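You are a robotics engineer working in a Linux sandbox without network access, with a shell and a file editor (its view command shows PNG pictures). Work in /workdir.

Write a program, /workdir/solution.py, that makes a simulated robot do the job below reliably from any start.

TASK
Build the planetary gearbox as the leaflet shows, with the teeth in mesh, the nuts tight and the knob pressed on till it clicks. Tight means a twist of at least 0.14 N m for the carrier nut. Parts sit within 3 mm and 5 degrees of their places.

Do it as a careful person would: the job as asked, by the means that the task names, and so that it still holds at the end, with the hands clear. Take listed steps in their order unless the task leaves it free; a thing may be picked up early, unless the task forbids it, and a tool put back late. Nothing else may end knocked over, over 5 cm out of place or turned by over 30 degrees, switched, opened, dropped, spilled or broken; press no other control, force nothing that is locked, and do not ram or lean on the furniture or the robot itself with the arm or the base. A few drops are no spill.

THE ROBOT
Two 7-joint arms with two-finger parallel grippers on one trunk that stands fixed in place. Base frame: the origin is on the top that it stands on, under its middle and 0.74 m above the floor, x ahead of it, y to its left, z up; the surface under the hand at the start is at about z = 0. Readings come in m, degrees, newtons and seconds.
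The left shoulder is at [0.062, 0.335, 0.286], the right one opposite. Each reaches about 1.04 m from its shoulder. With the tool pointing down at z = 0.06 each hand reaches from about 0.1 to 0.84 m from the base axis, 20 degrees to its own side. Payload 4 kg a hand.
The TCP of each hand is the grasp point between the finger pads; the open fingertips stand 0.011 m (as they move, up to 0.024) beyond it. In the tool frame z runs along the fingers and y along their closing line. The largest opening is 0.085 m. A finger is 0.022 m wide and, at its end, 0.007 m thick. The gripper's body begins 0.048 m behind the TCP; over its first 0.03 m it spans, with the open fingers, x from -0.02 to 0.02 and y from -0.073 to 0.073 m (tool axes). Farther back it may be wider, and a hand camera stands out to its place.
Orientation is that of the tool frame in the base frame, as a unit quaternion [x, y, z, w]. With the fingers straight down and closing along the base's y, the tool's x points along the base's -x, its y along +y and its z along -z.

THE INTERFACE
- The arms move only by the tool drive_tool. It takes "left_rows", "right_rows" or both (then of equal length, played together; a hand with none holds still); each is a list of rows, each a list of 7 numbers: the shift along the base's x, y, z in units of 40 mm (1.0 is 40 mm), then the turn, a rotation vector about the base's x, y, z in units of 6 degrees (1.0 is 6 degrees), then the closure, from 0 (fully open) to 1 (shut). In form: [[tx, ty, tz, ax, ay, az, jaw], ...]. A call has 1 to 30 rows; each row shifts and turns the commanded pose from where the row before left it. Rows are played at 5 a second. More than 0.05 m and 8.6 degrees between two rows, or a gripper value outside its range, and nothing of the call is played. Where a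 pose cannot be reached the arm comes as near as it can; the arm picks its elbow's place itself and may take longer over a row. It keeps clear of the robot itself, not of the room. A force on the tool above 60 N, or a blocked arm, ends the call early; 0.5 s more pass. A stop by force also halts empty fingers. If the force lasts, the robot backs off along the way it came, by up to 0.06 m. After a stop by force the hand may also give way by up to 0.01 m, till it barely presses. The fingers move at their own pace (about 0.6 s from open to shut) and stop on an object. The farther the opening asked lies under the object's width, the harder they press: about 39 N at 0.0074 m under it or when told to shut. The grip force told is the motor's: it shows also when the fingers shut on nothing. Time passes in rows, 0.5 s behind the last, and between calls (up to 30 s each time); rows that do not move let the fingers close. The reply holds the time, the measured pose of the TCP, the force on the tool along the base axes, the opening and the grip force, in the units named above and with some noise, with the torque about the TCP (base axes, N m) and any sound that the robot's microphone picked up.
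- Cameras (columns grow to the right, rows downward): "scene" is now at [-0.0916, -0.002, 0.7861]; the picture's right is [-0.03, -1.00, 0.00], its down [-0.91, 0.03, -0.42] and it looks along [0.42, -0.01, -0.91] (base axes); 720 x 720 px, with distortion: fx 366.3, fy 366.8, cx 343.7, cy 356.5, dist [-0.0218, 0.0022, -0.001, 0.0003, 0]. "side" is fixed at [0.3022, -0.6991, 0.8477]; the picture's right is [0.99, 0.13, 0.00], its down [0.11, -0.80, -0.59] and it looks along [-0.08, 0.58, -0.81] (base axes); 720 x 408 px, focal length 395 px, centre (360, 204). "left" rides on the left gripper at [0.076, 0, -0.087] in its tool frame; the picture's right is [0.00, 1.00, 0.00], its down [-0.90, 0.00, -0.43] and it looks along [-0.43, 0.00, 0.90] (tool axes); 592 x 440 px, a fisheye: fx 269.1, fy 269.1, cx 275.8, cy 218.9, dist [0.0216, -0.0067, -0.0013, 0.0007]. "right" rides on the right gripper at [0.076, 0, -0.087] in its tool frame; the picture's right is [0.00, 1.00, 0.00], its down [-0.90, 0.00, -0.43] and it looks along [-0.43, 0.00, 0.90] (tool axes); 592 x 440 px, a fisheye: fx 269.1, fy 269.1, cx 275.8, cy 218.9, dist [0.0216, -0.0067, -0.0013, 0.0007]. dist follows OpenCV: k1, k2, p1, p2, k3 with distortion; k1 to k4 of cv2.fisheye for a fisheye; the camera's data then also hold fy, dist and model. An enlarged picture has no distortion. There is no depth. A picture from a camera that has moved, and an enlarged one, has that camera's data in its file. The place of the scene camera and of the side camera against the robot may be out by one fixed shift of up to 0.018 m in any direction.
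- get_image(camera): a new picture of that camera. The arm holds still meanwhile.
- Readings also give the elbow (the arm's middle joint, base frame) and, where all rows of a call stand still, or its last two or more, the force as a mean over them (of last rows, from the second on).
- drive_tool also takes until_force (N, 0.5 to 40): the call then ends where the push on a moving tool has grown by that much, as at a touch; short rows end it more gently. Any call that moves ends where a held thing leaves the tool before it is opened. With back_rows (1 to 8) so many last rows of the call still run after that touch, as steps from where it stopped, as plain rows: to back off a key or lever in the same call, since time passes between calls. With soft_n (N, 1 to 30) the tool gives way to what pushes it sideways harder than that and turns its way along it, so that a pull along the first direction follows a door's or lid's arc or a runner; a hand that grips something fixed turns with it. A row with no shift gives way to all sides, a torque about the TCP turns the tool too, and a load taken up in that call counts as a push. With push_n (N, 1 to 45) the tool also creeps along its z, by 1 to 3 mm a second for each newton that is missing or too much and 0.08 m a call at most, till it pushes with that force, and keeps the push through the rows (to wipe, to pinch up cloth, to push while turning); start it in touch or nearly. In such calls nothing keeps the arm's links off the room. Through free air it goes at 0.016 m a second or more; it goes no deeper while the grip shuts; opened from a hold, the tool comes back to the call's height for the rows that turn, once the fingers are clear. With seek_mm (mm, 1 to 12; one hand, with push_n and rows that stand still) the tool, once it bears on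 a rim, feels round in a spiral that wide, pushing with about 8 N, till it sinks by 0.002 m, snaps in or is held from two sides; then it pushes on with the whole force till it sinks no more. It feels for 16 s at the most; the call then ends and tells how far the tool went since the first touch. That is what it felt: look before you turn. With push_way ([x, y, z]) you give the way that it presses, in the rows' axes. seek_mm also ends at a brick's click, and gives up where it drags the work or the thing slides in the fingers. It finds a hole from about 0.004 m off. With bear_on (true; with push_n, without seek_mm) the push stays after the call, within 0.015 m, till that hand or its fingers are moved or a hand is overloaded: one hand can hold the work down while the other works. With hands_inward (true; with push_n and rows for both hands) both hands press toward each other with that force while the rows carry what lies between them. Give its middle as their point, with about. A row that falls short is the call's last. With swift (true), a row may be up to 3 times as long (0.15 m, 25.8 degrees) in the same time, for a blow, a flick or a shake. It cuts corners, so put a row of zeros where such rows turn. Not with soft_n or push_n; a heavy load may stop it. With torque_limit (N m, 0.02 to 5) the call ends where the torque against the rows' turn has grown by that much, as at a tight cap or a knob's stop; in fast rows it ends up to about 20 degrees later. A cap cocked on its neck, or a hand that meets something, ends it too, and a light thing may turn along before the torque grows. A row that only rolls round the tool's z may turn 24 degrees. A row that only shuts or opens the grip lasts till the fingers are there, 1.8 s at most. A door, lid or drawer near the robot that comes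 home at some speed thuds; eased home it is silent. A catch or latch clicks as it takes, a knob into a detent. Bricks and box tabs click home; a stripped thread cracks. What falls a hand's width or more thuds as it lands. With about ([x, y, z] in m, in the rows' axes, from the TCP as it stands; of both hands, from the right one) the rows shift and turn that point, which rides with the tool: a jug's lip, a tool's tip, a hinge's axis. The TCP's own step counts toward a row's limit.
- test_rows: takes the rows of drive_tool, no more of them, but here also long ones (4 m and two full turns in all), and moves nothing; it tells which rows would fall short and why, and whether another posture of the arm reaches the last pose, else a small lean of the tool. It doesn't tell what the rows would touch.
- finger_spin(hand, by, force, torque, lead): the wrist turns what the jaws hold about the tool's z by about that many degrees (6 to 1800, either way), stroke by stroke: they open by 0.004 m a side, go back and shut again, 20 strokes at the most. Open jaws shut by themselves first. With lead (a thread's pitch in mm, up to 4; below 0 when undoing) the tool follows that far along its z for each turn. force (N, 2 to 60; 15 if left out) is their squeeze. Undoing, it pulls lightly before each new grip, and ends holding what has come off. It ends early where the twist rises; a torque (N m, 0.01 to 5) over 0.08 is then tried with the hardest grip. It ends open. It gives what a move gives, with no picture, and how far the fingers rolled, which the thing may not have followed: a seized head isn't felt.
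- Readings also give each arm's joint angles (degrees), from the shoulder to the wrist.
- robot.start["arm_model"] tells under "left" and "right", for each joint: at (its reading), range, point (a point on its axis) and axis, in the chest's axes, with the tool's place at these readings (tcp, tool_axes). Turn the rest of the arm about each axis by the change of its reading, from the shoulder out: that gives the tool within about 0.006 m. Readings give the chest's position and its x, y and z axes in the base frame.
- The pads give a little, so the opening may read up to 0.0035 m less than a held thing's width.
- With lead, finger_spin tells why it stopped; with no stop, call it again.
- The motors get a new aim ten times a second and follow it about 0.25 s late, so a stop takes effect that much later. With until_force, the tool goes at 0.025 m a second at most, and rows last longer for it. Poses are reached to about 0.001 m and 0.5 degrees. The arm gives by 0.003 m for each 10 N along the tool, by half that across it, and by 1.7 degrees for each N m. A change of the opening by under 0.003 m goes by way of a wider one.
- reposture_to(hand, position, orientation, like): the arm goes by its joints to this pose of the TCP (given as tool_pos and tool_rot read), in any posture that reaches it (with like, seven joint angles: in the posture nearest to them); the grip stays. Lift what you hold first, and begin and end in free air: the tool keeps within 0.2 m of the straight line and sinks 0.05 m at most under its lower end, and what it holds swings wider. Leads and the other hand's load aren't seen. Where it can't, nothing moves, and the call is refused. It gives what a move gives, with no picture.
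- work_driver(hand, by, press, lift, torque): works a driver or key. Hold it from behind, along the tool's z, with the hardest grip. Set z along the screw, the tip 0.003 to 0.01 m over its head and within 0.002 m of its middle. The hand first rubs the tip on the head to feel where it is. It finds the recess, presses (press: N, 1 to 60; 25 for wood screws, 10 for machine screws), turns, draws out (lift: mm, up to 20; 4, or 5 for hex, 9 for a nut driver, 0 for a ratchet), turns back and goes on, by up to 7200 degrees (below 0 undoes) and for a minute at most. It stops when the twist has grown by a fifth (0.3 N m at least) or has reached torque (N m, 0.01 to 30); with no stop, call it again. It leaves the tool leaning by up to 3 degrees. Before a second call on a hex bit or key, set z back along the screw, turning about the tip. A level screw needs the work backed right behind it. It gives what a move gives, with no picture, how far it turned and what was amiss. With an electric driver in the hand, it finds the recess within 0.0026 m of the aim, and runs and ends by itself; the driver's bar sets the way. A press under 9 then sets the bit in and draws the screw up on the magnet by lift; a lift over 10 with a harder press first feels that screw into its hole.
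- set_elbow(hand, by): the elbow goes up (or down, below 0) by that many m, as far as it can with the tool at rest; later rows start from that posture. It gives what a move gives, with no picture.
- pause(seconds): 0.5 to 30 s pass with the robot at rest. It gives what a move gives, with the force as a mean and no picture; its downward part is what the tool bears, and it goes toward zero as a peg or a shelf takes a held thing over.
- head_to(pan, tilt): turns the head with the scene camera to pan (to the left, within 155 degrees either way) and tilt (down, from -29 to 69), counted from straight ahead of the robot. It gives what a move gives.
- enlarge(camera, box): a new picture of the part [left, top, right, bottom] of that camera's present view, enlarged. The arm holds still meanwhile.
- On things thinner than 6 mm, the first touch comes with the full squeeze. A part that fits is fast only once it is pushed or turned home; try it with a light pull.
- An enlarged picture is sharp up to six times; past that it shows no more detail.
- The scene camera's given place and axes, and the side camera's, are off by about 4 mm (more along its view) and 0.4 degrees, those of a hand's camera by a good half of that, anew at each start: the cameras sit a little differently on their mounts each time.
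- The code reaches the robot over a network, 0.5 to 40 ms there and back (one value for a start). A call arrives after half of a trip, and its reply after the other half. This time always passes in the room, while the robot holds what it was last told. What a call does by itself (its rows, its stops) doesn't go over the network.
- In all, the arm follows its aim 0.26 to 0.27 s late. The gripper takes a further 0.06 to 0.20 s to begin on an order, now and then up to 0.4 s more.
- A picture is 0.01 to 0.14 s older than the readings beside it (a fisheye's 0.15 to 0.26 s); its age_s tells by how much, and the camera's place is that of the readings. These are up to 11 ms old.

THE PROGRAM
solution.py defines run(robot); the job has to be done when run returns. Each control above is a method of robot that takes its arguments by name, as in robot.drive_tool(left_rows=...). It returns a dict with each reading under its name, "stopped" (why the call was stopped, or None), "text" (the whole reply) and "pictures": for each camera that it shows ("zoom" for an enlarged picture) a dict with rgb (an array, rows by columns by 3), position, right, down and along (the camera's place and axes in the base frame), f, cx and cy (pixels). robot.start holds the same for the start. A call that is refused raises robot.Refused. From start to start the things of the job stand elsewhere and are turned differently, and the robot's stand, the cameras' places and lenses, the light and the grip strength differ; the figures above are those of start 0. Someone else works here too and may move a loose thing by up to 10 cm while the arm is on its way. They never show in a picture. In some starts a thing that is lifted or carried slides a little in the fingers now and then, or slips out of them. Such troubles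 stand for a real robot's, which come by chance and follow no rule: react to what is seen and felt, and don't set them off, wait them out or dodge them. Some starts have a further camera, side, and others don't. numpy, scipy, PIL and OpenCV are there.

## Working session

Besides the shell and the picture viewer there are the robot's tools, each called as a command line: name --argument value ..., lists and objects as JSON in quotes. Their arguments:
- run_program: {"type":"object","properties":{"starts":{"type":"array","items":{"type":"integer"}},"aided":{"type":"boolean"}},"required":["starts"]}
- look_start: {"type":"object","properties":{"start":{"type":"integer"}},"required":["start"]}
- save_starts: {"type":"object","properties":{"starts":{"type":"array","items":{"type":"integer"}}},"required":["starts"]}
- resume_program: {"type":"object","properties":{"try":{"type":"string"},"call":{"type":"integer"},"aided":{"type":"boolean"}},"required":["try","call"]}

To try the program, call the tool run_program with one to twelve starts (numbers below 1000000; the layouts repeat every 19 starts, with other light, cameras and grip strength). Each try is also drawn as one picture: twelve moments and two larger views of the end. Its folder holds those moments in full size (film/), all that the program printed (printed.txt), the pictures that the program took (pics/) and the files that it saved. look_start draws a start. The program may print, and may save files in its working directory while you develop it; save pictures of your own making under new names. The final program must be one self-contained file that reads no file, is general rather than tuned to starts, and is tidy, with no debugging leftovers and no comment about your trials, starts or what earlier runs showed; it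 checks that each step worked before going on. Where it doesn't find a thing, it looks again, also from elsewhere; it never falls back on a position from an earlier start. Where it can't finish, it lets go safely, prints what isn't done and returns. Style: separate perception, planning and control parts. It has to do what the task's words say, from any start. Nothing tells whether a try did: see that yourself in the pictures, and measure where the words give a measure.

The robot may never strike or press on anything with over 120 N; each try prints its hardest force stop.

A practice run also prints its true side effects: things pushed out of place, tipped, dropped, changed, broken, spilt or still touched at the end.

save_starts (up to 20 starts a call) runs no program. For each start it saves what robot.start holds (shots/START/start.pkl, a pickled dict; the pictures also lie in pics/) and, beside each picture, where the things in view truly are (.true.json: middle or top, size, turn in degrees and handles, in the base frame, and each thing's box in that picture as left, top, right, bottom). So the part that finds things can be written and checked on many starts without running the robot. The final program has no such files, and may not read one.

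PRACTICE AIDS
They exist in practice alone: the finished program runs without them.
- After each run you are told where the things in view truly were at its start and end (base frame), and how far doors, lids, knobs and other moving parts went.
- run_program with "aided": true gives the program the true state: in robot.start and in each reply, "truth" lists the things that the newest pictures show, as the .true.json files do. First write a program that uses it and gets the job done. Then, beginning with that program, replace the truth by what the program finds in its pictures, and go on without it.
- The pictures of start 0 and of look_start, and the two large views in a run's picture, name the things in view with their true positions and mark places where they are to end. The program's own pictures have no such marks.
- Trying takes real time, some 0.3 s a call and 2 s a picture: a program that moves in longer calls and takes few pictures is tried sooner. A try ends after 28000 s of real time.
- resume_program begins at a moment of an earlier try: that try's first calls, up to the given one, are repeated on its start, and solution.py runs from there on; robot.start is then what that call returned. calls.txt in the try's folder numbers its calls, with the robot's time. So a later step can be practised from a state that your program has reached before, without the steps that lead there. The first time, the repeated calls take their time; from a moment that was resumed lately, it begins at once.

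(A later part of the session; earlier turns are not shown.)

```bash
cd /workdir; sed -n 136,255p src/b_vision.py
```

```text
    rays = (MAP[::3, ::3] - origin).astype(np.float32)
    rays /= np.linalg.norm(rays, axis=-1, keepdims=True)
    hidden = np.zeros(rays.shape[:2], bool)
    for centre, radius in zip((spheres[:, :3] - origin).astype(np.float32), spheres[:, 3]):
        distance = np.linalg.norm(centre)
        if distance > 1.2 * radius + 0.01:
            hidden |= rays @ centre > np.sqrt(distance**2 - radius**2)
    return cv2.resize(hidden.astype(np.uint8), MAP.shape[1::-1], interpolation=cv2.INTER_NEAREST) > 0


class Overview:
    """A picture laid out on the table's plane and sorted into colours."""

    def __init__(self, view, robot_spheres):
        self.view = view
        hidden = hidden_by(robot_spheres, view.origin)
        if view.camera.table is None:
            view.learn_table_colour(MAP[AHEAD][~hidden[AHEAD]])
        log = view.sample(view.log, MAP)
        tint = cv2.blur(np.nan_to_num(log) - view.camera.table.astype(np.float32), (3, 3))
        plain = (np.linalg.norm(chroma(tint), axis=-1) < 0.06) & (abs(tint[..., 1]) < 0.33) & ~hidden
        self.table = cv2.morphologyEx(plain.astype(np.uint8), cv2.MORPH_OPEN, disc(0.008)) > 0
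        weight = cv2.blur(self.table.astype(np.float32), (41, 41))
        total = cv2.blur(np.where(self.table[..., None], log, 0).astype(np.float32), (41, 41))
        bare = (total + 0.02 * view.camera.table) / (weight[..., None] + 0.02)
        self.labels = view.labels(log, bare[..., 1])
        self.contrast = abs(log - bare).max(-1) + 2 * np.linalg.norm(chroma(log - bare), axis=-1)
        self.masked = hidden | (self.labels == LABELS['unseen'])
        sharp = view.picture['f'] * view.origin[2] / ((MAP - view.origin)**2).sum(-1) > 1 / (5 * MM)
        self.clear = sharp & (cv2.dilate(self.masked.astype(np.uint8), disc(0.025)) == 0)

    def blobs(self, colour, allowed, gaps=CELL):
        """The patches of a colour, each as the map points in it."""
        mask = ((self.labels == LABELS[colour]) & allowed).astype(np.uint8)
        count, index, stats, _ = cv2.connectedComponentsWithStats(cv2.morphologyEx(mask, cv2.MORPH_CLOSE, disc(gaps)))
        for k in range(1, count):
            if stats[k, cv2.CC_STAT_AREA] * CELL**2 > (7 * MM)**2:
                yield MAP[index == k]

    def things(self, room):
        """What lies on the table where it can be seen well."""
        free = room.open_table(MAP)
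        found = []
        for part, least, most in ((RING, 0.09, 0.17), (SUN, 0.02, 0.08), (PLANET, 0.02, 0.08),
                                  (CARRIER, 0.04, 0.11), (KNOB, 0.018, 0.065)):
            for points in self.blobs(part.colour, free, 2 * CELL):
                centre = circle_centre(points) if part is RING else points.mean(0) * [1, 1, 0]
                if least < bounding_box(points)[1][0] < most and len(points) * CELL**2 > (15 * MM)**2:
                    lobes = (((points - centre) @ [1, 1j, 0])**3).sum()
                    found.append(Thing(part, centre, np.angle(lobes, deg=True) / 3 if part.period else 0.0))
        found += self.oblongs('base', (PLATE_HALF, PLATE_HALF), 'grey', free) + self.oblongs('rack', RACK_HALF, 'dark', free)
        bulk = np.vstack([thing.solids() for thing in found] + [np.zeros((0, 4))])
        found += [Thing(NUT, spot) for spot in self.specks(free) if (level_distance(bulk, spot) > bulk[:, 2] + 0.008).all()]
        return [thing for thing in found if self.clear[cell_of(thing.foot)] and self.stands_alone(thing)]

    def specks(self, free):
        """Places where something of a nut's size differs from the table round it."""
        inner, outer = disc(0.0075).astype(np.float32), disc(0.027) - np.pad(disc(0.017), 4).astype(np.float32)
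        contrast = np.fmin(self.contrast, 0.8).astype(np.float32)
        round_about = cv2.filter2D(contrast, -1, outer / outer.sum())
        scores = cv2.filter2D(contrast, -1, inner / inner.sum()) - round_about
        dull = np.isin(self.labels, [LABELS[name] for name in ('table', 'grey', 'dark')]).astype(np.float32)
        peaks = (scores == cv2.dilate(scores, disc(0.015))) & (scores > 0.36) & (round_about < 0.3)
        peaks &= cv2.blur(dull, (9, 9)) > 0.7
        return MAP[peaks & (cv2.erode(free.astype(np.uint8), disc(0.015)) > 0)] * [1, 1, 0]

    def oblongs(self, kind, half, colour, free):
        """The thing with this outline, if the picture has its colour inside of it and the table outside."""
        shown = free & ~self.masked
        table = self.labels == LABELS['table']
        image = cv2.blur((((self.labels == LABELS[colour]) * 1.0 - table) * shown).astype(np.float32), (3, 3))
        points, normals = outline(*half, 12)
        probes = np.vstack([points - 0.005 * normals, points + 0.005 * normals])
        weights = np.repeat([1, -1], len(points)) / len(points)

        def best_of(centres, yaws):
            scores = np.array([remap(image, (centres[:, None] + probes @ spin(UP, yaw).T - MAP[0, 0])[..., 1::-1] / CELL, 0) @ weights
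                               for yaw in yaws])
            turn, place = np.unravel_index(scores.argmax(), scores.shape)
            return scores.max(), centres[place], yaws[turn]

        centres = MAP[::2, ::2][cv2.blur((shown & ~table).astype(np.float32), (9, 9))[::2, ::2] > 0.8] * [1, 1, 0]
        if not len(centres):
            return []
        _, centre, yaw = best_of(centres, np.arange(0, 90 if half[0] == half[1] else 180, 4.0))
        nearby = np.stack(np.meshgrid(*[np.arange(-5, 6) * MM] * 2, [0]), -1).reshape(-1, 3)
        score, centre, yaw = best_of(centre + nearby, yaw + np.arange(-4, 4.1, 0.5))
        return [Thing(kind, centre, yaw)] if score > 1.15 else []

    def stands_alone(self, thing):
        """Whether the table shows round a part, as it doesn't round one that is printed or built in."""
        if not isinstance(thing.kind, Part):
            return True
        cells = [cell_of(thing.foot + (thing.kind.radius + 0.017) * unit(a)) for a in range(0, 360, 15)]
        shown = [self.labels[cell] == LABELS['table'] for cell in cells if not self.masked[cell]]
        return sum(shown) > 0.3 * len(shown)


def outline(half_length, half_breadth, count):
    """Points on the sides of a rectangle, so many on each, and the outward normals there."""
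    normals = np.repeat(unit(np.arange(4) * 90.0), count, 0)
    points = normals + np.cross(UP, normals) * np.tile(np.linspace(-0.92, 0.92, count), 4)[:, None]
    return points * [half_length, half_breadth, 0], normals


def bounding_box(points):
    """Middle, (length, breadth) and heading of the least rectangle round some points."""
    (x, y), (a, b), angle = cv2.minAreaRect(points[:, :2].astype(np.float32))
    return np.array([x, y, 0]), (max(a, b) + CELL, min(a, b) + CELL), angle if a >= b else angle + 90


def circle_centre(points):
    terms = np.column_stack([2 * points[:, :2], np.ones(len(points))])
    return np.append(np.linalg.lstsq(terms, (points[:, :2]**2).sum(1), rcond=None)[0][:2], 0)


def camera_shift(origin, seen, known):
    """The shift of a camera that takes the places it has seen to the known ones."""
    pairs = [(a.foot, b.foot) for a in seen for b in known
             if a.kind == b.kind and level_distance(a.foot, b.foot) < 0.035]
```

```bash
cd /workdir; cat src/c_plan.py
```

```text
# ======================================================================
# Planning: the robot's body and the room
# ======================================================================

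UPPER_ARM, FOREARM, WRIST_TO_TCP = 0.4208, 0.3143, 0.3095
FULL_OPENING = 0.085
HOVER = 0.085                         # height at which a part's foot travels
EASY_JOINTS = np.array([(-170, 170), (-115, 115), (-170, 170), (12, 143), (-130, 130), (12, 115), (-155, 155)])
PARKED = np.array([0, -15, 0, 65, 0, 110, 0.0])


def chain(first, last, count):
    return np.linspace(first, last, count, axis=-2)


# Spheres (x, y, z, radius): the head's post in the base frame, the hand in the tool frame.
POST = np.vstack([chain((0, 0, 0, 0.047), (0, 0, 0.04, 0.04), 2),
                  *[chain((-0.11, y, z, 0.018), (0.047, y, z, 0.018), 8) for y in (-0.015, 0.015) for z in (0.075, 0.105)],
                  chain((0, 0, 0.1, 0.026), (-0.16, 0, 0.8, 0.026), 26), [(-0.14, 0, 0.82, 0.09)]])
HAND = np.array([(0, -0.045, -0.066, 0.028), (0, 0, -0.072, 0.028), (0, 0.045, -0.066, 0.028),
                 (0, 0, -0.105, 0.045), (0, 0, -0.145, 0.046), (0, 0, -0.195, 0.047), (0, 0, -0.25, 0.047),
                 (0.076, 0, -0.095, 0.024), (0.058, -0.025, -0.16, 0.025), (0.058, 0.025, -0.16, 0.025),
                 (-0.052, 0, -0.115, 0.028)])


def tip_reach(opening):
    """How far the fingertips stand beyond the TCP."""
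    return 0.011 + 0.05715 * (np.sqrt(1 - (0.643 - (FULL_OPENING - opening) / 0.1143)**2) - 0.766)


def finger_spheres(opening):
    rows = [(x, 3.5, 3.5, 3.7) for x in (-7.5, 0, 7.5)] + [(x, 5, 14, 7) for x in (-5, 5)] + [(0, 9, 30, 13), (0, 20, 50, 21)]
    return np.array([(x * MM, side * (opening / 2 + out * MM), tip_reach(opening) - up * MM, radius * MM)
                     for x, out, up, radius in rows for side in (-1, 1)])


def tool_axes(facing, tilt=0.0):
    """Tool axes with the camera on the side of this heading and the fingers tilted toward it from straight down."""
    facing, tilt = np.broadcast_arrays(np.float64(facing), np.radians(tilt))
    cos, sin = np.cos(tilt)[..., None], np.sin(tilt)[..., None]
    x, z = unit(facing) * cos + UP * sin, unit(facing) * sin - UP * cos
    return np.stack([x, np.cross(z, x), z], -1)


def carried(spheres, positions, axes):
    """Spheres of the tool frame at each of these poses."""
    centres = positions[:, None] + spheres[:, :3] @ axes.transpose(0, 2, 1)
    return np.concatenate([centres, np.broadcast_to(spheres[:, 3:], (len(positions), len(spheres), 1))], -1)


def gap(moving, fixed):
    """For each set of moving spheres, its least distance to the fixed ones."""
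    a, b = moving[..., :3], fixed[:, :3]
    squares = (a * a).sum(-1)[..., None] + (b * b).sum(-1) - 2 * a @ b.T
    return ((np.sqrt(np.maximum(squares, 0)) - fixed[:, 3]).min(-1) - moving[..., 3]).min(-1)


def gap_to_solids(moving, solids):
    """The same, to upright cylinders (x, y, radius, top)."""
    low = moving[(moving[..., 2] - moving[..., 3]) < 0.1]
    if len(low) and len(solids):
        solids = solids[((solids[:, :2] > low[:, :2].min(0) - 0.1) & (solids[:, :2] < low[:, :2].max(0) + 0.1)).all(1)]
    if not len(low) or not len(solids):
        return np.ones(len(moving))
    a, b = moving[..., :2], solids[:, :2]
    level = np.sqrt(np.maximum((a * a).sum(-1)[..., None] + (b * b).sum(-1) - 2 * a @ b.T, 0)) - solids[:, 2]
    distances = np.hypot(np.maximum(level, 0), np.maximum(moving[..., 2:3] - solids[:, 3], 0))
    return (distances.min(-1) - moving[..., 3]).min(-1)


class Kinematics:
    """One arm's geometry, for many postures at a time."""

    def __init__(self, model, chest):
        points = np.vstack([model['point'], model['tcp']]) + chest
        axes = np.vstack([model['axis'], model['tool_axes']])
        axes /= np.linalg.norm(axes, axis=1, keepdims=True)
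        for k, angle in enumerate(model['at']):
            turn = spin(axes[k], -np.float64(angle))
            points[k + 1:] = (points[k + 1:] - points[k]) @ turn.T + points[k]
            axes[k + 1:] = axes[k + 1:] @ turn.T
        self.points, self.axes = points, axes
        self.foot = points[0] * [1, 1, 0]
        self.shoulder = self.foot + UP * points[1, 2]
        self.handed = np.sign(axes[0, 2])
        self.column = chain((*self.foot, 0.049), (*self.shoulder, 0.049), 10)

    def forward(self, postures):
        """The TCP, the tool's axes, and the joints' points and axes."""
        turn = np.tile(np.eye(3), (len(postures), 1, 1))
        points, axes = [np.tile(self.points[0], (len(postures), 1))], []
        for k in range(7):
            axes.append(turn @ self.axes[k])
            turn = turn @ spin(self.axes[k], postures[:, k])
            points.append(points[-1] + turn @ (self.points[k + 1] - self.points[k]))
        return points[-1], turn @ self.axes[7:].T, np.stack(points[:-1], 1), np.stack(axes, 1)

    def solve(self, positions, axes):
        """Postures with the elbow upright for these poses, and which of them do reach."""
        wrist = positions - WRIST_TO_TCP * axes[..., 2] - self.shoulder
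        heading, out = heading_of(wrist), np.hypot(wrist[:, 0], wrist[:, 1])
        elbow = np.arccos(np.clip(((wrist**2).sum(1) - UPPER_ARM**2 - FOREARM**2) / (2 * UPPER_ARM * FOREARM), -0.9, 0.99))
        lift = np.arctan2(out, wrist[:, 2]) - np.arctan2(FOREARM * np.sin(elbow), UPPER_ARM + FOREARM * np.cos(elbow))
        postures = np.zeros((len(positions), 7))
        postures[:, 0] = self.handed * heading
        postures[:, [1, 3, 5]] = np.degrees(np.stack([lift, elbow, np.maximum(np.pi - lift - elbow, 0.5)], 1))
        postures[:, 6] = self.handed * nearest(heading_of(axes[..., 0]) - heading, 0)
        free = [0, 1, 3, 4, 5, 6]
        for _ in range(14):
            tcp, tool, points, hinges = self.forward(postures)
            error = np.hstack([positions - tcp, 0.3 * np.radians(rotation_between(tool, axes))])
            effect = np.concatenate([np.cross(hinges, tcp[:, None] - points), 0.3 * hinges], 2)[:, free]
            normal = effect @ effect.transpose(0, 2, 1) + 1e-5 * np.eye(6)
            step = np.degrees(np.linalg.solve(normal, effect @ error[..., None])[..., 0])
            postures[:, free] += step * 25 / np.maximum(abs(step).max(1, keepdims=True), 25)
        return nearest(postures, 0), np.linalg.norm(error, axis=1) < 0.3 * MM

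    def spheres(self, postures, extra):
        """Those of the upper arm, of the forearm, and of the hand with these further ones."""
        tcp, tool, points, _ = self.forward(postures)

        def link(first, last, radius, count):
            return np.pad(chain(points[:, first], points[:, last], count), ((0, 0), (0, 0), (0, 1)), constant_values=radius)

        return link(1, 3, 0.056, 9), link(3, 5, 0.054, 7), carried(np.vstack([HAND, extra]), tcp, tool)

    def body(self, posture):
        """All spheres of the arm in one posture."""
        return np.vstack([self.column, *(part[0] for part in self.spheres(posture[None], finger_spheres(0.06)))])


@dataclass
class Room:
    """The table's edges and the walls, as (outward normal, limit), and the leaflet that leans at the far edge."""
    edges: list = field(default_factory=list)
    walls: list = field(default_factory=list)
    leaflet: tuple = None             # the middle of its foot, the way it leans and half its width

    def leaflet_gap(self, points):
        if self.leaflet is None:
            return np.ones(points.shape[:-1])
        middle, back, half = self.leaflet
        slope = np.radians(58)
        face = np.maximum((points - middle) @ (UP * np.cos(slope) - back * np.sin(slope)), points[..., 2] - 0.29)
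        return np.hypot(np.maximum(face, 0), np.maximum(abs((points - middle) @ np.cross(UP, back)) - half, 0))

    def open_table(self, points, margin=0.006):
        """Which points lie on the table, away from its edges and from the leaflet."""
        inside = self.leaflet_gap(points * [1, 1, 0]) > margin
        for normal, limit in self.edges:
            inside &= points @ normal < limit - margin
        return inside

    def gaps(self, spheres):
        """For each set of spheres, its least distance to the walls and to the leaflet."""
        walls = np.min([limit - spheres[..., :3] @ normal for normal, limit in self.walls + [(UP, 10)]], 0)
        return (walls - spheres[..., 3]).min(-1), (self.leaflet_gap(spheres[..., :3]) - spheres[..., 3]).min(-1)


# ======================================================================
# Planning: stances and routes
# ======================================================================

@dataclass
class Stance:
    """A pose of the hand in which it holds a part that stands at some place."""
    side: str
    part: Part
    facing: float
    tilt: float
    sign: int             # the part's axis lies on the tool's -y side (1) or on its +y side (-1)
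    cost: float = 0.0

    @property
    def axes(self):
        return tool_axes(self.facing, self.tilt)

    @property
    def hold(self):
        """The part's foot in the tool frame."""
        part, sin = self.part, np.sin(np.radians(self.tilt))
        tips = max(part.tips, part.ledge + 4.3 * MM) if self.tilt else part.tips
        return np.array([-11 * MM * sin, -self.sign * part.offset, tip_reach(part.width)]) - tips * self.axes[2]

    def position(self, foot):
        return foot - self.axes @ self.hold

    def load(self):
        """Spheres that stand for the part, in the tool frame."""
        yaw = self.facing - 90 * self.sign
        solids = Thing(self.part, np.zeros(3), yaw, True).solids()[::1 + len(self.part.solids) // 15]
        return np.column_stack([self.hold + solids[:, :3] @ self.axes, solids[:, 2]])


def over(foot, height=HOVER):
    return np.array([foot[0], foot[1], height])


def open_width(part):
    return min(part.width + 12 * MM, FULL_OPENING)


class Planner:
    """Chooses where the hands take and put the parts, and how the arms get there."""

    def __init__(self, arms, scene):
        self.arms, self.scene = arms, scene
        self.failures = []

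    def other(self, side):
        return next(arm for arm in self.arms.values() if arm.side != side)

    def slack(self, side, postures, extra, solids, other_posture):
        """How freely the arm stands in each posture: 1 is ample, 0 and less is too tight."""
        kinematics = self.arms[side].kinematics
        upper, fore, hand = kinematics.spheres(postures, extra)
        arm = np.concatenate([upper[:, 2:], fore, hand], 1)
        own = hand[:, :, None, :3] - upper[:, None, :7, :3]
        own = (np.linalg.norm(own, axis=-1) - hand[:, :, None, 3] - upper[:, None, :7, 3]).min((1, 2))
        robot = np.minimum(gap(arm, np.vstack([POST, self.other(side).kinematics.body(other_posture)])),
                           np.minimum(gap(hand, kinematics.column), own))
        walls, leaflet = self.scene.room.gaps(arm)
        table = (hand[:, :len(HAND), 2] - HAND[:, 3]).min(1)
        joints = np.minimum(postures - EASY_JOINTS[:, 0], EASY_JOINTS[:, 1] - postures).min(1)
        return np.min([np.where(joints < 0, joints / 50, 0.4 + joints / 20), (robot - 0.01) / 0.04, (walls - 0.015) / 0.05,
                       (leaflet - 0.008) / 0.04, (table - 0.004) / 0.02, (gap_to_solids(hand, solids) - MM) / 0.008,
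                       np.ones(len(postures))], 0)

    def rank(self, stances, feet, solids):
        """Those stances of one arm and part that are free from their foot up to the travelling height, best first."""
        if not stances:
            return []
        side, part = stances[0].side, stances[0].part
        arm, idle = self.arms[side], self.parking(self.other(side).side)
        feet = np.broadcast_to(feet, (len(stances), 3))
        axes = np.array([stance.axes for stance in stances])
        low = np.array([stance.position(foot) for stance, foot in zip(stances, feet)])
        fingers = finger_spheres(open_width(part))
        slack, alive = np.ones(len(stances)), np.arange(len(stances))
        for share in (0, 0.15, 0.4, 1):
            positions = low[alive] + share * (HOVER - feet[alive, 2:]) * UP
            postures, reached = arm.kinematics.solve(positions, axes[alive])
            slack[alive] = np.minimum(slack[alive], np.where(reached, self.slack(side, postures, fingers, solids, idle), -1))
            postures, alive = postures[slack[alive] > 0], alive[slack[alive] > 0]
            if not len(alive):
                return []
        for k, posture in zip(alive, postures):
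            again = sum(s == side and np.linalg.norm(p - low[k]) < 0.03 and np.linalg.norm(rotation_between(a, axes[k])) < 25
                        for s, p, a in self.failures)
            stances[k].cost = 1 / (slack[k] + 0.05) + abs(stances[k].tilt) / 30 + abs(posture[6]) / 150 + 6 * again
        return sorted((stances[k] for k in alive), key=lambda stance: stance.cost)

    def avoid(self, stance, foot):
        """Notes a stance that didn't work."""
        self.failures.append((stance.side, stance.position(foot), stance.axes))

    def grasps(self, side, thing, tilts=(0,)):
        part = thing.kind
        lines = thing.yaw + np.arange(0, 360, part.period) if part.period else np.arange(0, 360, 15)
        stances = [Stance(side, part, line + 90 * sign, tilt, sign)
                   for line in lines for tilt in tilts for sign in ((1, -1) if part.offset else (1,))]
        return self.rank(stances, thing.foot, self.scene.solids(but=thing))

    def insertions(self, side, seat, signs=(1, -1)):
        base = self.scene.base
        stances = [Stance(side, seat.part, base.yaw + (seat.pin or 0) + line + 90 * sign, 0, sign)
                   for line in seat.lines for sign in (signs if seat.part.offset else (1, -1))]
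        return self.rank(stances, seat.foot(base, seat.release), np.zeros((0, 4)))

    def direct(self, thing, seat):
        """Ways to take a part and put it on its seat with one hand, as (cost, grasp)."""
        ways = []
        for side, arm in self.arms.items():
            for grasp in self.grasps(side, thing)[:6]:
                insertions = self.insertions(side, seat, (grasp.sign,))
                if insertions:
                    ways.append((grasp.cost + insertions[0].cost + 1.5 * arm.parked, grasp))
                    if not thing.kind.offset:
                        break
        return ways

    def spots(self, grasp, thing, seat):
        """Free places where the hand, holding a part like this, can put it down for a better grasp: (cost, foot, stance)."""
        part, base = thing.kind, self.scene.base
        feet = MAP[::12, ::12].reshape(-1, 3) * [1, 1, 0]
        feet = feet[(level_distance(feet, base.foot) < 0.45) & self.scene.room.open_table(feet, part.radius + 0.06)]
        spheres = np.column_stack([feet, np.zeros(len(feet))])[:, None]
        space = np.minimum(gap_to_solids(spheres, self.scene.solids(but=thing)), gap(spheres, POST) - 0.05) - part.radius
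        reach = np.array([level_distance(feet, arm.kinematics.foot) for arm in self.arms.values()])
        merit = np.minimum(space, 0.05) - np.maximum(abs(reach - 0.48) - 0.15, 0).sum(0) - 0.03 * level_distance(feet, thing.foot)
        found = []
        for foot in feet[space > 0.02][np.argsort(-merit[space > 0.02])][:24:3]:
            stances = [Stance(grasp.side, part, facing, grasp.tilt, grasp.sign) for facing in range(0, 360, 20)]
            for stance in self.rank(stances, foot, self.scene.solids(but=thing))[:1]:
                onward = self.direct(Thing(part, foot, stance.facing - 90 * stance.sign, True), seat) if seat else [(0, None)]
                if onward:
                    found.append((stance.cost + min(cost for cost, _ in onward), foot, stance))
            if len(found) == 3:
                break
        return sorted(found, key=lambda spot: spot[0])

    def fetch(self, things, seat):
        """The best of these parts to fetch for a seat, its grasp, and whether it has to be put down on the way."""
        ways = [(cost, thing, grasp, False) for thing in things for cost, grasp in self.direct(thing, seat)]
        if min([way[0] for way in ways], default=99) > 8:
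            grasps = [(grasp, thing) for thing in things for side in self.arms
                      for grasp in self.grasps(side, thing, (0, 15, -15, 30, -30, 45, 55))[:3]]
            for grasp, thing in sorted(grasps, key=lambda pair: pair[0].cost):
                if self.spots(grasp, thing, seat):
                    ways.append((grasp.cost + 6, thing, grasp, True))
                    break
        if not ways:
            raise Setback(f'neither hand can get at the {seat.part.name}')
        return min(ways, key=lambda way: way[0])[1:]

    def parking(self, side, turn=0):
        """A posture high over the table, with the hand's camera looking down."""
        kinematics, room = self.arms[side].kinematics, self.scene.room
        ahead = heading_of(room.edges[0][0]) if room.edges else 0
        postures = np.tile(PARKED, (9, 1))
        offsets = np.array([0, 15, -15, 30, -30, 45, -45, 60, -60])
        postures[:, 0] = kinematics.handed * nearest(ahead + turn + offsets, 0)
        spheres = np.concatenate(kinematics.spheres(postures, finger_spheres(FULL_OPENING)), 1)
        return postures[np.minimum(np.minimum(room.gaps(spheres)[0], gap(spheres, POST)), 0.07).argmax()]

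    def waypoints(self, kinematics, start, goal):
        """Postures that a way may lead through; the first two are its ends."""
        tcp, tool, _, _ = kinematics.forward(np.array([start, goal]))
        nodes = [start, goal, (start + goal) / 2]
        for rise in (0.04, 0.12, 0.25):
            postures, reached = kinematics.solve(tcp + rise * UP, tool)
            nodes += list(postures[reached])
        for lift, elbow, wrist in ((10, 120, 50), (25, 95, 60), (0, 105, 75), (15, 75, 90), (40, 60, 80),
                                   (-8, 135, 53), (-20, 115, 85), PARKED[[1, 3, 5]]):
            nodes += [np.array([node[0], lift, 0, elbow, 0, wrist, node[6]]) for node in nodes[:3]]
        return np.array(nodes)

    def routes(self, side, goal, extra):
        """Lists of postures that lead the arm freely to the goal by straight moves of its joints, quickest first."""
        kinematics, solids, other = self.arms[side].kinematics, self.scene.solids(), self.other(side).posture
        nodes = self.waypoints(kinematics, self.arms[side].posture, goal)
        slack = self.slack(side, nodes, extra, solids, other)
        enough = min(0.5, slack[:2].min() - 0.1)
        nodes = nodes[slack >= enough]

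        @cache
        def free(first, last):
            postures = chain(nodes[first], nodes[last], 4 + int(abs(nodes[last] - nodes[first]).max() / 4))
            tcp = kinematics.forward(postures)[0]
            line = chain(tcp[0], tcp[-1], 20)
            if np.linalg.norm(tcp[:, None] - line, axis=-1).min(1).max() > 0.15 or tcp[:, 2].min() < line[:, 2].min() - 0.04:
                return False
            return self.slack(side, postures, extra, solids, other).min() >= enough

        costs = 30 + abs(nodes[:, None] - nodes).max(-1)
        while (before := dijkstra(costs, indices=1, return_predecessors=True)[1])[0] >= 0:
            path = [0]
            while path[-1] != 1:
                path.append(int(before[path[-1]]))
            legs = list(zip(path, path[1:]))
            blocked = next((leg for leg in legs if not free(*leg)), None)
            if not blocked:
                yield nodes[path[1:]]
            first, last = blocked or legs[0]
            costs[first, last] = costs[last, first] = 0
```

```bash
cd /workdir; cat src/d_control.py
```

```text
# ======================================================================
# Control: one arm
# ======================================================================

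ROW_SHIFT, ROW_TURN, ROWS_A_CALL = 0.04, 6.0, 30
GIVE = 0.2 * MM                       # of the arm and the pads, across the tool, for each newton
CAMERA_MOUNT = np.array([75.8, 0, -86.7]) * MM
CAMERA_AXES = np.array([[0, 1, 0], [-0.9027, 0, -0.4302], [-0.4302, 0, 0.9027]]).T


class Link:
    """The robot's controls, with the newest readings."""

    def __init__(self, robot):
        self.robot, self.reading = robot, dict(robot.start)
        self.clicks = 0

    def call(self, control, **arguments):
        try:
            reply = getattr(self.robot, control)(**arguments)
        except self.robot.Refused as refusal:
            raise Setback(f'{control} was refused: {refusal}') from None
        self.reading.update(reply)
        self.clicks += any(line.startswith('heard') and ('snap' in line or 'click' in line) for line in reply['text'].splitlines())
        return reply


class Arm:
    """An arm with its gripper. Positions are those that its camera's pictures agree with."""

    def __init__(self, link, side):
        self.link, self.side = link, side
        self.kinematics = Kinematics(link.reading['arm_model'][side], link.reading['chest position'])
        self.bias = np.zeros(3)
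        self.opening = self.width
        self.parked = False
        self.rest_aim()

    def read(self, name):
        return np.array(self.link.reading[f'{self.side}_{name}'], float)

    @property
    def position(self):
        return self.read('tool_pos') + self.bias

    @property
    def axes(self):
        return Rotation.from_quat(self.read('tool_rot')).as_matrix()

    @property
    def posture(self):
        return self.read('joint angles')

    @property
    def width(self):
        return float(self.read('grip_width'))

    def rest_aim(self):
        """Takes the measured pose for the commanded one, as the robot does after a stop."""
        self.aim, self.aim_axes = self.read('tool_pos'), self.axes

    def agree_with(self, view):
        """Removes the offset between the pose readings and a picture of this hand's camera."""
        self.bias = view.given_origin - view.given_axes @ CAMERA_AXES.T @ CAMERA_MOUNT - self.read('tool_pos')

    def play(self, shifts, turns=0.0, **options):
        """Plays rows of shifts and of turns about one axis. Tells whether a touch ended them."""
        turns = np.broadcast_to(turns, shifts.shape)
        closure = np.full(len(shifts), np.clip(1 - self.opening / FULL_OPENING, 0, 1))
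        rows = np.column_stack([shifts / ROW_SHIFT, turns / ROW_TURN, closure]).tolist()
        start, shift = self.aim, shifts.sum(0)
        self.aim, self.aim_axes = start + shift, Rotation.from_rotvec(turns.sum(0), degrees=True).as_matrix() @ self.aim_axes
        self.parked &= not shifts.any()
        for first in range(0, len(rows), ROWS_A_CALL):
            reply = self.link.call('drive_tool', **{f'{self.side}_rows': rows[first:first + ROWS_A_CALL]}, **options)
            if 'as much as was asked' in (reply['stopped'] or ''):
                self.aim = start + shift * ((self.read('tool_pos') - start) @ shift) / (shift @ shift)
                return True
            if reply['stopped'] or 'out of reach' in reply['text']:
                self.rest_aim()
                raise Setback(f"the {self.side} arm stopped: {reply['stopped'] or 'out of reach'}")
        return False

    def shift(self, shift, turn=np.zeros(3), pace=0.02):
        """Moves gently by a shift and a turn, at most by pace in a row."""
        count = 1 + int(np.ceil(1.6 * max(np.linalg.norm(shift) / pace, np.linalg.norm(turn) / 5)))
        shares = np.sin(np.pi * (np.arange(count) + 0.5) / count)[:, None]
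        self.play(shift * shares / shares.sum(), turn * shares / shares.sum())

    def jiggle(self, shift, radius, twist):
        """Makes a shift, circles round its end and twists to and fro."""
        t = np.linspace(0, 1, 25)[:, None]
        path = np.minimum(8 * t, 1) * shift + radius * (1 - (2 * t - 1)**4) * unit(720 * t[:, 0])
        self.play(np.diff(path, axis=0), np.diff(twist * np.sin(2 * np.pi * t), axis=0) * UP)

    def move(self, position, axes=None, pace=0.02):
        turn = np.zeros(3) if axes is None else rotation_between(self.aim_axes, axes)
        self.shift(position - self.bias - self.aim, turn, pace)

    def rise(self, height, pace=0.015):
        """Lifts the TCP straight up to a height."""
        if height > self.position[2] + MM:
            self.shift((height - self.bias[2] - self.aim[2]) * UP, pace=pace)

    def feel_down(self, height, force, pace=2 * MM):
        """Lowers the TCP toward a height. Tells whether it touched something on the way."""
        drop = self.bias[2] + self.aim[2] - height
        count = int(np.ceil(drop / pace))
        return drop > 0.1 * MM and self.play(np.tile(-drop / count * UP, (count, 1)), until_force=force)

    def force(self):
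        """The mean force on the tool at rest."""
        self.play(np.zeros((4, 3)))
        return self.read('mean force')

    def set_opening(self, opening):
        self.opening = float(np.clip(opening, 0, FULL_OPENING))
        self.play(np.zeros((3, 3)))

    def holds(self, part):
        return self.opening < part.width and -5 * MM < self.width - part.width < 3.5 * MM

    def take_posture(self, posture):
        position, axes = (pose[0] for pose in self.kinematics.forward(posture[None])[:2])
        reply = self.link.call('reposture_to', hand=self.side, position=position.tolist(), like=posture.tolist(),
                               orientation=Rotation.from_matrix(axes).as_quat().tolist())
        self.aim, self.aim_axes, self.parked = position, axes, False
        if reply['stopped'] or np.linalg.norm(self.read('tool_pos') - position) > 0.01:
            self.rest_aim()
            raise Setback(f"the {self.side} arm stopped: {reply['stopped'] or 'short of its aim'}")

    def screw(self, angle, lead, torque):
        """Turns what lies between the fingers. Gives the twist that ended the turn, or 0."""
        reply = self.link.call('finger_spin', hand=self.side, by=angle, lead=lead, torque=torque)
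        self.opening = self.width
        self.rest_aim()
        stopped = reply['stopped'] or ''
        if 'rose to the torque' in reply['text']:
            return torque
        if twist := re.search(r'about (\d+\.\d+) N m', stopped):
            return float(twist[1])
        if stopped:
            raise Setback(f'the fingers could not turn: {stopped}')
        return 0


# ======================================================================
# Control: looking
# ======================================================================

class Eyes:
    """Takes pictures with the head's camera and those of the hands."""

    def __init__(self, link, arms):
        self.link, self.arms = link, arms
        self.cameras = {name: Camera() for name in ('scene', *arms)}
        self.lenses = {}

    def overview(self, name):
        self.link.call('pause', seconds=0.5)
        picture = self.link.call('get_image', camera=name)['pictures'][name]
        self.lenses[name] = picture
        spheres = np.vstack([POST] + [arm.kinematics.body(arm.posture) for arm in self.arms.values()])
        return Overview(View(picture, self.cameras[name]), spheres)

    def close_up(self, arm, solids, margin):
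        """An enlarged picture of these upright cylinders by a hand's camera."""
        self.link.call('pause', seconds=0.5)
        lens, camera = self.lenses[arm.side], self.cameras[arm.side]
        right, down, along = (arm.axes @ CAMERA_AXES).T
        now = View({**lens, 'position': arm.position + arm.axes @ CAMERA_MOUNT, 'right': right, 'down': down, 'along': along}, camera)
        pixels = now.project(on_circles(solids + [0, 0, margin, 0], 12)[0])
        size = np.array(lens['rgb'].shape[1::-1])
        first, last = np.clip(pixels.min(0), 0, size - 40), np.clip(pixels.max(0) + 1, 40, size)
        box = [int(value) for value in (*first, *np.maximum(last, first + 40))]
        view = View(self.link.call('enlarge', camera=arm.side, box=box)['pictures']['zoom'], camera)
        arm.agree_with(view)
        return view
```

```bash
cd /workdir; cat src/e_job.py
```

```text
# ======================================================================
# Control: the job
# ======================================================================

SQUEEZE, LOOSEN = 16 * MM, 5 * MM     # openings under and over a part's width
THREAD_PITCH = 0.8                    # mm
NUT_TORQUE, LEAST_NUT_TORQUE = 0.23, 0.17
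ATTEMPTS = 8


class Job:
    """Works through the leaflet, checking each step."""

    def __init__(self, robot):
        self.link = Link(robot)
        self.arms = {side: Arm(self.link, side) for side in ('left', 'right')}
        self.eyes = Eyes(self.link, self.arms)
        self.scene = Scene()
        self.planner = Planner(self.arms, self.scene)
        self.grasp = None             # how a hand holds a part just now
        self.placed = None            # the stance in which a part was left on the next seat

    def run(self):
        try:
            self.retry(self.survey)
            for seat in LEAFLET:
                self.retry(self.build, seat)
        except Setback as setback:
            print(f'Giving up: {setback}. Not done:', ', '.join(seat.name for seat in LEAFLET[len(self.scene.built):]))
        self.withdraw()

    def retry(self, step, *arguments):
        for attempt in range(1, ATTEMPTS + 1):
            try:
                return step(*arguments)
            except Setback as setback:
                if attempt == ATTEMPTS:
                    raise
                print(f'Trying again: {setback}')

    def withdraw(self):
        """Puts down what is held and takes both hands clear."""
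        for step in ([self.put_down] if self.grasp else []) + [partial(self.park, arm) for arm in self.arms.values()]:
            try:
                self.retry(step)
            except Setback as setback:
                print(f'Could not withdraw: {setback}')

    # ---------------------------------------------------------------- getting about

    def travel(self, arm, goal):
        """Takes an arm to a posture, with what it holds."""
        extra = finger_spheres(arm.width)
        if self.grasp and self.grasp.side == arm.side:
            extra = np.vstack([extra, self.grasp.load()])
        self.clear_table(arm)
        trouble = Setback(f'the {arm.side} arm has no free way')
        for route in islice(self.planner.routes(arm.side, goal, extra), 6):
            start = arm.posture
            try:
                for posture in route:
                    arm.take_posture(posture)
                return
            except Setback as setback:
                trouble = setback
                if abs(arm.posture - start).max() > 3:
                    break
        raise trouble

    def clear_table(self, arm):
        """Lifts a hand that is still down among the parts."""
        held = self.grasp and self.grasp.side == arm.side
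        lowest = arm.position + arm.axes @ (self.grasp.hold if held else [0, 0, tip_reach(arm.width)])
        if lowest[2] < HOVER - 0.006:
            arm.rise(arm.position[2] + HOVER - lowest[2])

    def hover(self, stance, foot, height=HOVER):
        """Brings a hand in a stance over a place."""
        arm = self.arms[stance.side]
        self.park(self.planner.other(arm.side))
        postures, reached = arm.kinematics.solve(stance.position(over(foot, height))[None], stance.axes[None])
        try:
            if not reached[0]:
                raise Setback(f'the {arm.side} arm does not reach')
            self.travel(arm, postures[0])
        except Setback:
            self.planner.avoid(stance, foot)
            raise

    def park(self, arm):
        if not arm.parked:
            self.travel(arm, self.planner.parking(arm.side))
            arm.parked = True

    # ---------------------------------------------------------------- finding things

    def survey(self):
        """Reads the room, and finds the kit with both hands' cameras high over the table."""
        feet = np.array([arm.kinematics.foot for arm in self.arms.values()])
        first = [self.eyes.overview('scene')]
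        self.scene.room = read_room(first, feet)
        for arm in self.arms.values():
            self.park(arm)
        overviews = [self.eyes.overview(name) for name in (*self.arms, 'scene')]
        self.scene.room = read_room(first + overviews, feet)
        for overview in overviews[:2]:
            self.scene.update(overview)
        known = [thing for thing in (self.scene.base, self.scene.rack, *self.scene.loose) if thing]
        head = overviews[2]
        head.view.camera.shift += camera_shift(head.view.origin, head.things(self.scene.room), known)
        self.scene.update(self.eyes.overview('scene'))
        self.search(lambda: self.scene.base and not self.scene.missing())
        if not self.scene.base:
            raise Setback('the base is nowhere to be seen')

    def search(self, found):
        """Looks at the table from other places, till found() holds."""
        for turn in (45, -45, 0, 100, -100):
            for arm in self.arms.values():
                if found():
                    return
                self.park(self.planner.other(arm.side))
                self.travel(arm, self.planner.parking(arm.side, turn))
                arm.parked = turn == 0
                for name in (arm.side, 'scene'):
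                    self.scene.update(self.eyes.overview(name))

    def candidates(self, part):
        """The likeliest places of a part, after a new look at the table."""
        def sure():
            return [thing for thing in self.scene.lying(part) if thing.doubt == 0]

        self.scene.update(self.eyes.overview('scene'))
        self.search(sure)
        things = self.scene.lying(part)
        things = [thing for thing in things if level_distance(thing.foot, self.scene.base.foot) < PLATE_HALF] or things
        if not things:
            raise Setback(f'no {part.name} is to be seen')
        return [thing for thing in things if thing.doubt == min(other.doubt for other in things)]

    def base_view(self, arm):
        corners = self.scene.base.place(outline(PLATE_HALF, PLATE_HALF, 3)[0])
        return self.eyes.close_up(arm, np.column_stack([corners[:, :2], np.zeros(12), np.full(12, PLATE_TOP)]), 0.012)

    def lose_base(self, arm):
        self.scene.base.exact = False
        for name in (arm.side, 'scene'):
            self.scene.update(self.eyes.overview(name))
        raise Setback('the base is not where it was')

    def measure_base(self, arm):
        """Measures the base from where the hand hovers over it."""
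        view, base = self.base_view(arm), self.scene.base
        found = base.exact and locate_base([view], base) or locate_base([view], base, (12, 6, 3, 1.5))
        if not found:
            self.lose_base(arm)
        self.scene.base = found

    def calibrate(self, arm):
        """Learns how a hand's camera sits, from pictures of the base from three sides."""
        base, views = self.scene.base, []
        heading = heading_of(base.foot - arm.kinematics.foot)
        for swing in (-100, 0, 100):
            stances = [Stance(arm.side, NUT, heading + swing + extra, 0, 1) for extra in range(-40, 41, 10)]
            free = self.planner.rank(stances, over(base.foot), np.zeros((0, 4)))
            if free:
                self.hover(min(free, key=lambda s: s.cost + abs(s.facing - heading - swing) / 40), base.foot)
                views.append(self.base_view(arm))
        rough = views and locate_base(views[:1], base, (12, 6, 3))
        found = rough and locate_base(views, rough, (8, 4, 2, 1.5), calibrate=True)
        if not found:
            self.lose_base(arm)
        self.scene.base = found if self.scene.built else turn_to_pins(views, found)
        self.eyes.cameras[arm.side].calibrated = True

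    # ---------------------------------------------------------------- fetching

    def fetch(self, seat):
        """Gets a part for a seat into a hand that can put it there."""
        for _ in range(3):
            thing, grasp, awkward = self.planner.fetch(self.candidates(seat.part), seat)
            arm = self.arms[grasp.side]
            if not self.eyes.cameras[arm.side].calibrated:
                self.calibrate(arm)
            self.take(arm, thing, grasp)
            if not awkward:
                return
            self.put_down(seat)
        raise Setback(f'the {seat.part.name} stays awkward to take')

    def examine(self, arm, thing):
        """Measures a part that the hand hovers over."""
        span = 0.014 if thing.kind is BEARING else 0.022
        view = self.eyes.close_up(arm, thing.solids(), span + 0.004)
        found = locate_part(view, thing, span, turn=8 if thing.kind.period else 0)
        if not found:
            thing.doubt += 2
            self.scene.update(self.eyes.overview(arm.side))
            raise Setback(f'the {thing.kind.name} is not where it was')
        thing.foot, thing.yaw, thing.exact, thing.doubt = over(found.foot, thing.foot[2]), found.yaw, True, 0

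    def take(self, arm, thing, grasp):
        part = thing.kind
        arm.set_opening(open_width(part))
        self.hover(grasp, thing.foot, max(HOVER, thing.foot[2] + 0.05))
        self.examine(arm, thing)
        if part.period:
            grasp.facing = nearest(thing.yaw + 90 * grasp.sign, grasp.facing, part.period)
        if not self.planner.rank([grasp], thing.foot, self.scene.solids(but=thing)):
            raise Setback(f'the {part.name} needs another grasp')
        position = grasp.position(thing.foot)
        try:
            arm.move(position + 0.05 * UP, grasp.axes)
            if arm.feel_down(position[2], 8, pace=4 * MM):
                thing.doubt += 1
                raise Setback(f'the fingers met something beside the {part.name}')
            arm.set_opening(part.width - SQUEEZE)
            if not arm.holds(part):
                raise Setback(f'the fingers did not close on the {part.name}')
        except Setback:
            self.planner.avoid(grasp, thing.foot)
            arm.set_opening(open_width(part))
            self.clear_table(arm)
            raise
        self.scene.loose.remove(thing)
        self.grasp = grasp
        with self.holding():
            arm.rise(position[2] + 0.015, pace=5 * MM)
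            self.clear_table(arm)

    @contextmanager
    def holding(self):
        """Watches for the loss of the held part."""
        arm, part = self.arms[self.grasp.side], self.grasp.part
        try:
            yield
        finally:
            if self.grasp and not arm.holds(part):
                self.grasp = None
                raise Setback(f'the {part.name} slipped out of the fingers')

    def let_go(self, arm):
        part, self.grasp = self.grasp.part, None
        arm.set_opening(max(part.width, arm.width) + LOOSEN)

    def put_down(self, seat=None):
        """Sets the held part on a free place, from where it can be taken for a seat."""
        grasp, arm = self.grasp, self.arms[self.grasp.side]
        spots = self.planner.spots(grasp, Thing(grasp.part, arm.position), seat)
        if not spots:
            raise Setback(f'there is no room to put the {grasp.part.name} down')
        _, foot, stance = spots[0]
        with self.holding():
            self.hover(stance, foot)
            position = stance.position(foot)
            arm.move(position + 0.02 * UP)
            arm.feel_down(position[2] - 0.006, 3, pace=1.5 * MM)
        self.let_go(arm)
        self.scene.loose.append(Thing(grasp.part, foot, stance.facing - 90 * stance.sign, True))
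        arm.set_opening(open_width(grasp.part))
        self.clear_table(arm)

    # ---------------------------------------------------------------- fitting

    def build(self, seat):
        """Brings a part to its seat and makes sure that it sits there."""
        if not self.placed:
            self.place(seat)
        thing = self.inspect(seat)
        if seat.part is NUT and seat.holds(thing, self.scene.base, over=9 * MM):
            self.tighten(seat, thing)
            if not seat.holds(self.inspect(seat), self.scene.base):
                raise Setback(f'the {seat.name} is not all the way down')
        elif not seat.holds(thing, self.scene.base):
            self.scene.loose.append(thing)
            self.placed = None
            raise Setback(f'the {seat.name} does not sit right')
        self.scene.built.append(seat)
        self.placed = None

    def place(self, seat):
        """Fetches a part and leaves it on its seat."""
        if not self.grasp:
            self.fetch(seat)
        arm = self.arms[self.grasp.side]
        stances = self.planner.insertions(arm.side, seat, (self.grasp.sign,)) if self.grasp.tilt == 0 else []
        if not stances:
            self.put_down(seat)
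            raise Setback(f'the {seat.part.name} needs another grasp')
        stance = min(stances, key=lambda s: s.cost + np.linalg.norm(rotation_between(arm.axes, s.axes)) / 300)
        with self.holding():
            self.hover(stance, seat.foot(self.scene.base, seat.release))
        with self.holding():
            hold = self.align(arm, seat, stance)
            self.link.clicks = 0
            self.insert(arm, seat, hold)
            if seat.part is KNOB:
                self.press_home(arm, seat, hold)
        self.let_go(arm)
        self.placed = stance

    def align(self, arm, seat, stance):
        """Brings the held part just over its seat. Gives the way from the TCP to its foot."""
        part = seat.part
        self.measure_base(arm)
        expected = Thing(part, arm.position + arm.axes @ stance.hold, heading_of(arm.axes[:, 0]) - 90 * stance.sign, True)
        view = self.eyes.close_up(arm, expected.solids(), 0.008)
        held = locate_part(view, expected, 0.005, hinge=arm.axes[:, 1], slack=(1.5 * MM, 0.7, 0.3), turn=2 if part.period else 0)
        if not held or np.linalg.norm(held.foot - expected.foot) > 4 * MM or held.lean[2, 2] < np.cos(np.radians(3)):
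            self.put_down(seat)
            raise Setback(f'the {part.name} sits askew in the fingers')
        turn = spin(UP, np.float64(nearest(self.scene.base.yaw - held.yaw, 0, part.period) if part.period else 0))
        hold = turn @ (held.foot - arm.position)
        arm.move(seat.foot(self.scene.base, seat.entry + 5 * MM) - hold, turn @ arm.aim_axes)
        return hold

    def insert(self, arm, seat, hold):
        """Lowers the held part onto its seat. Where it is stopped, it gives way to the side and is jiggled."""
        bottom, stops = seat.release - hold[2], []
        while arm.feel_down(bottom, 4) and arm.position[2] > bottom + 1.5 * MM:
            stuck = sum(arm.position[2] > stop - 1.5 * MM for stop in stops)
            if stuck == 5 or len(stops) == 15:
                if arm.position[2] + hold[2] < seat.entry - 2.5 * MM:
                    return
                self.clear_table(arm)
                raise Setback(f'the {seat.part.name} does not go onto its seat')
            stops.append(arm.position[2])
            arm.shift(-2 * MM * UP)
            force = arm.force()
            aside = np.clip(force * GIVE, -MM, MM) * [1, 1, 0]
            if force[2] > 1.5 or stuck:
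                arm.jiggle(aside, (0.8 + 0.4 * stuck) * MM, seat.part.twist)
            else:
                arm.shift(aside)

    def press_home(self, arm, seat, hold):
        """Presses the knob down till it clicks."""
        for force in (10, 20, 35):
            if not self.link.clicks:
                arm.feel_down(seat.height - hold[2] - 0.012, force, pace=1.5 * MM)

    def tighten(self, seat, nut):
        """Runs a nut down its thread, till two turns in a row have found it tight."""
        arm = self.arms[self.placed.side]
        arm.set_opening(open_width(NUT))
        position = self.placed.position(seat.foot(self.scene.base, np.clip(nut.foot[2], seat.height, seat.release)))
        arm.move(position + 0.015 * UP)
        if arm.feel_down(position[2], 6):
            raise Setback(f'the fingers met something beside the {seat.name}')
        tight = []
        while tight[-2:] != [True, True]:
            if len(tight) == 8:
                raise Setback(f'the {seat.name} does not come tight')
            tight.append(arm.screw(900, THREAD_PITCH, NUT_TORQUE) >= LEAST_NUT_TORQUE)

    def inspect(self, seat):
        """Measures the part that was left on a seat, if need be from several sides."""
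        arm = self.arms[self.placed.side]
        if arm.opening < seat.part.width + LOOSEN / 2:
            arm.set_opening(seat.part.width + LOOSEN)
        others = [stance for stance in self.planner.insertions(arm.side, seat)
                  if abs(nearest(stance.facing - self.placed.facing, 0)) > 50]
        for stance in [self.placed] + others[:2]:
            self.hover(stance, seat.foot(self.scene.base, seat.release))
            self.measure_base(arm)
            bulk = [Thing(seat.part, seat.foot(self.scene.base, height), self.scene.base.yaw, True).solids()
                    for height in (seat.height, seat.entry)]
            thing = locate_on_seat(self.eyes.close_up(arm, np.vstack(bulk), 0.01), seat, self.scene.base)
            if thing:
                self.placed = stance
                return thing
        self.placed = None
        raise Setback(f'the {seat.part.name} is not on its seat')


def run(robot):
    Job(robot).run()
```

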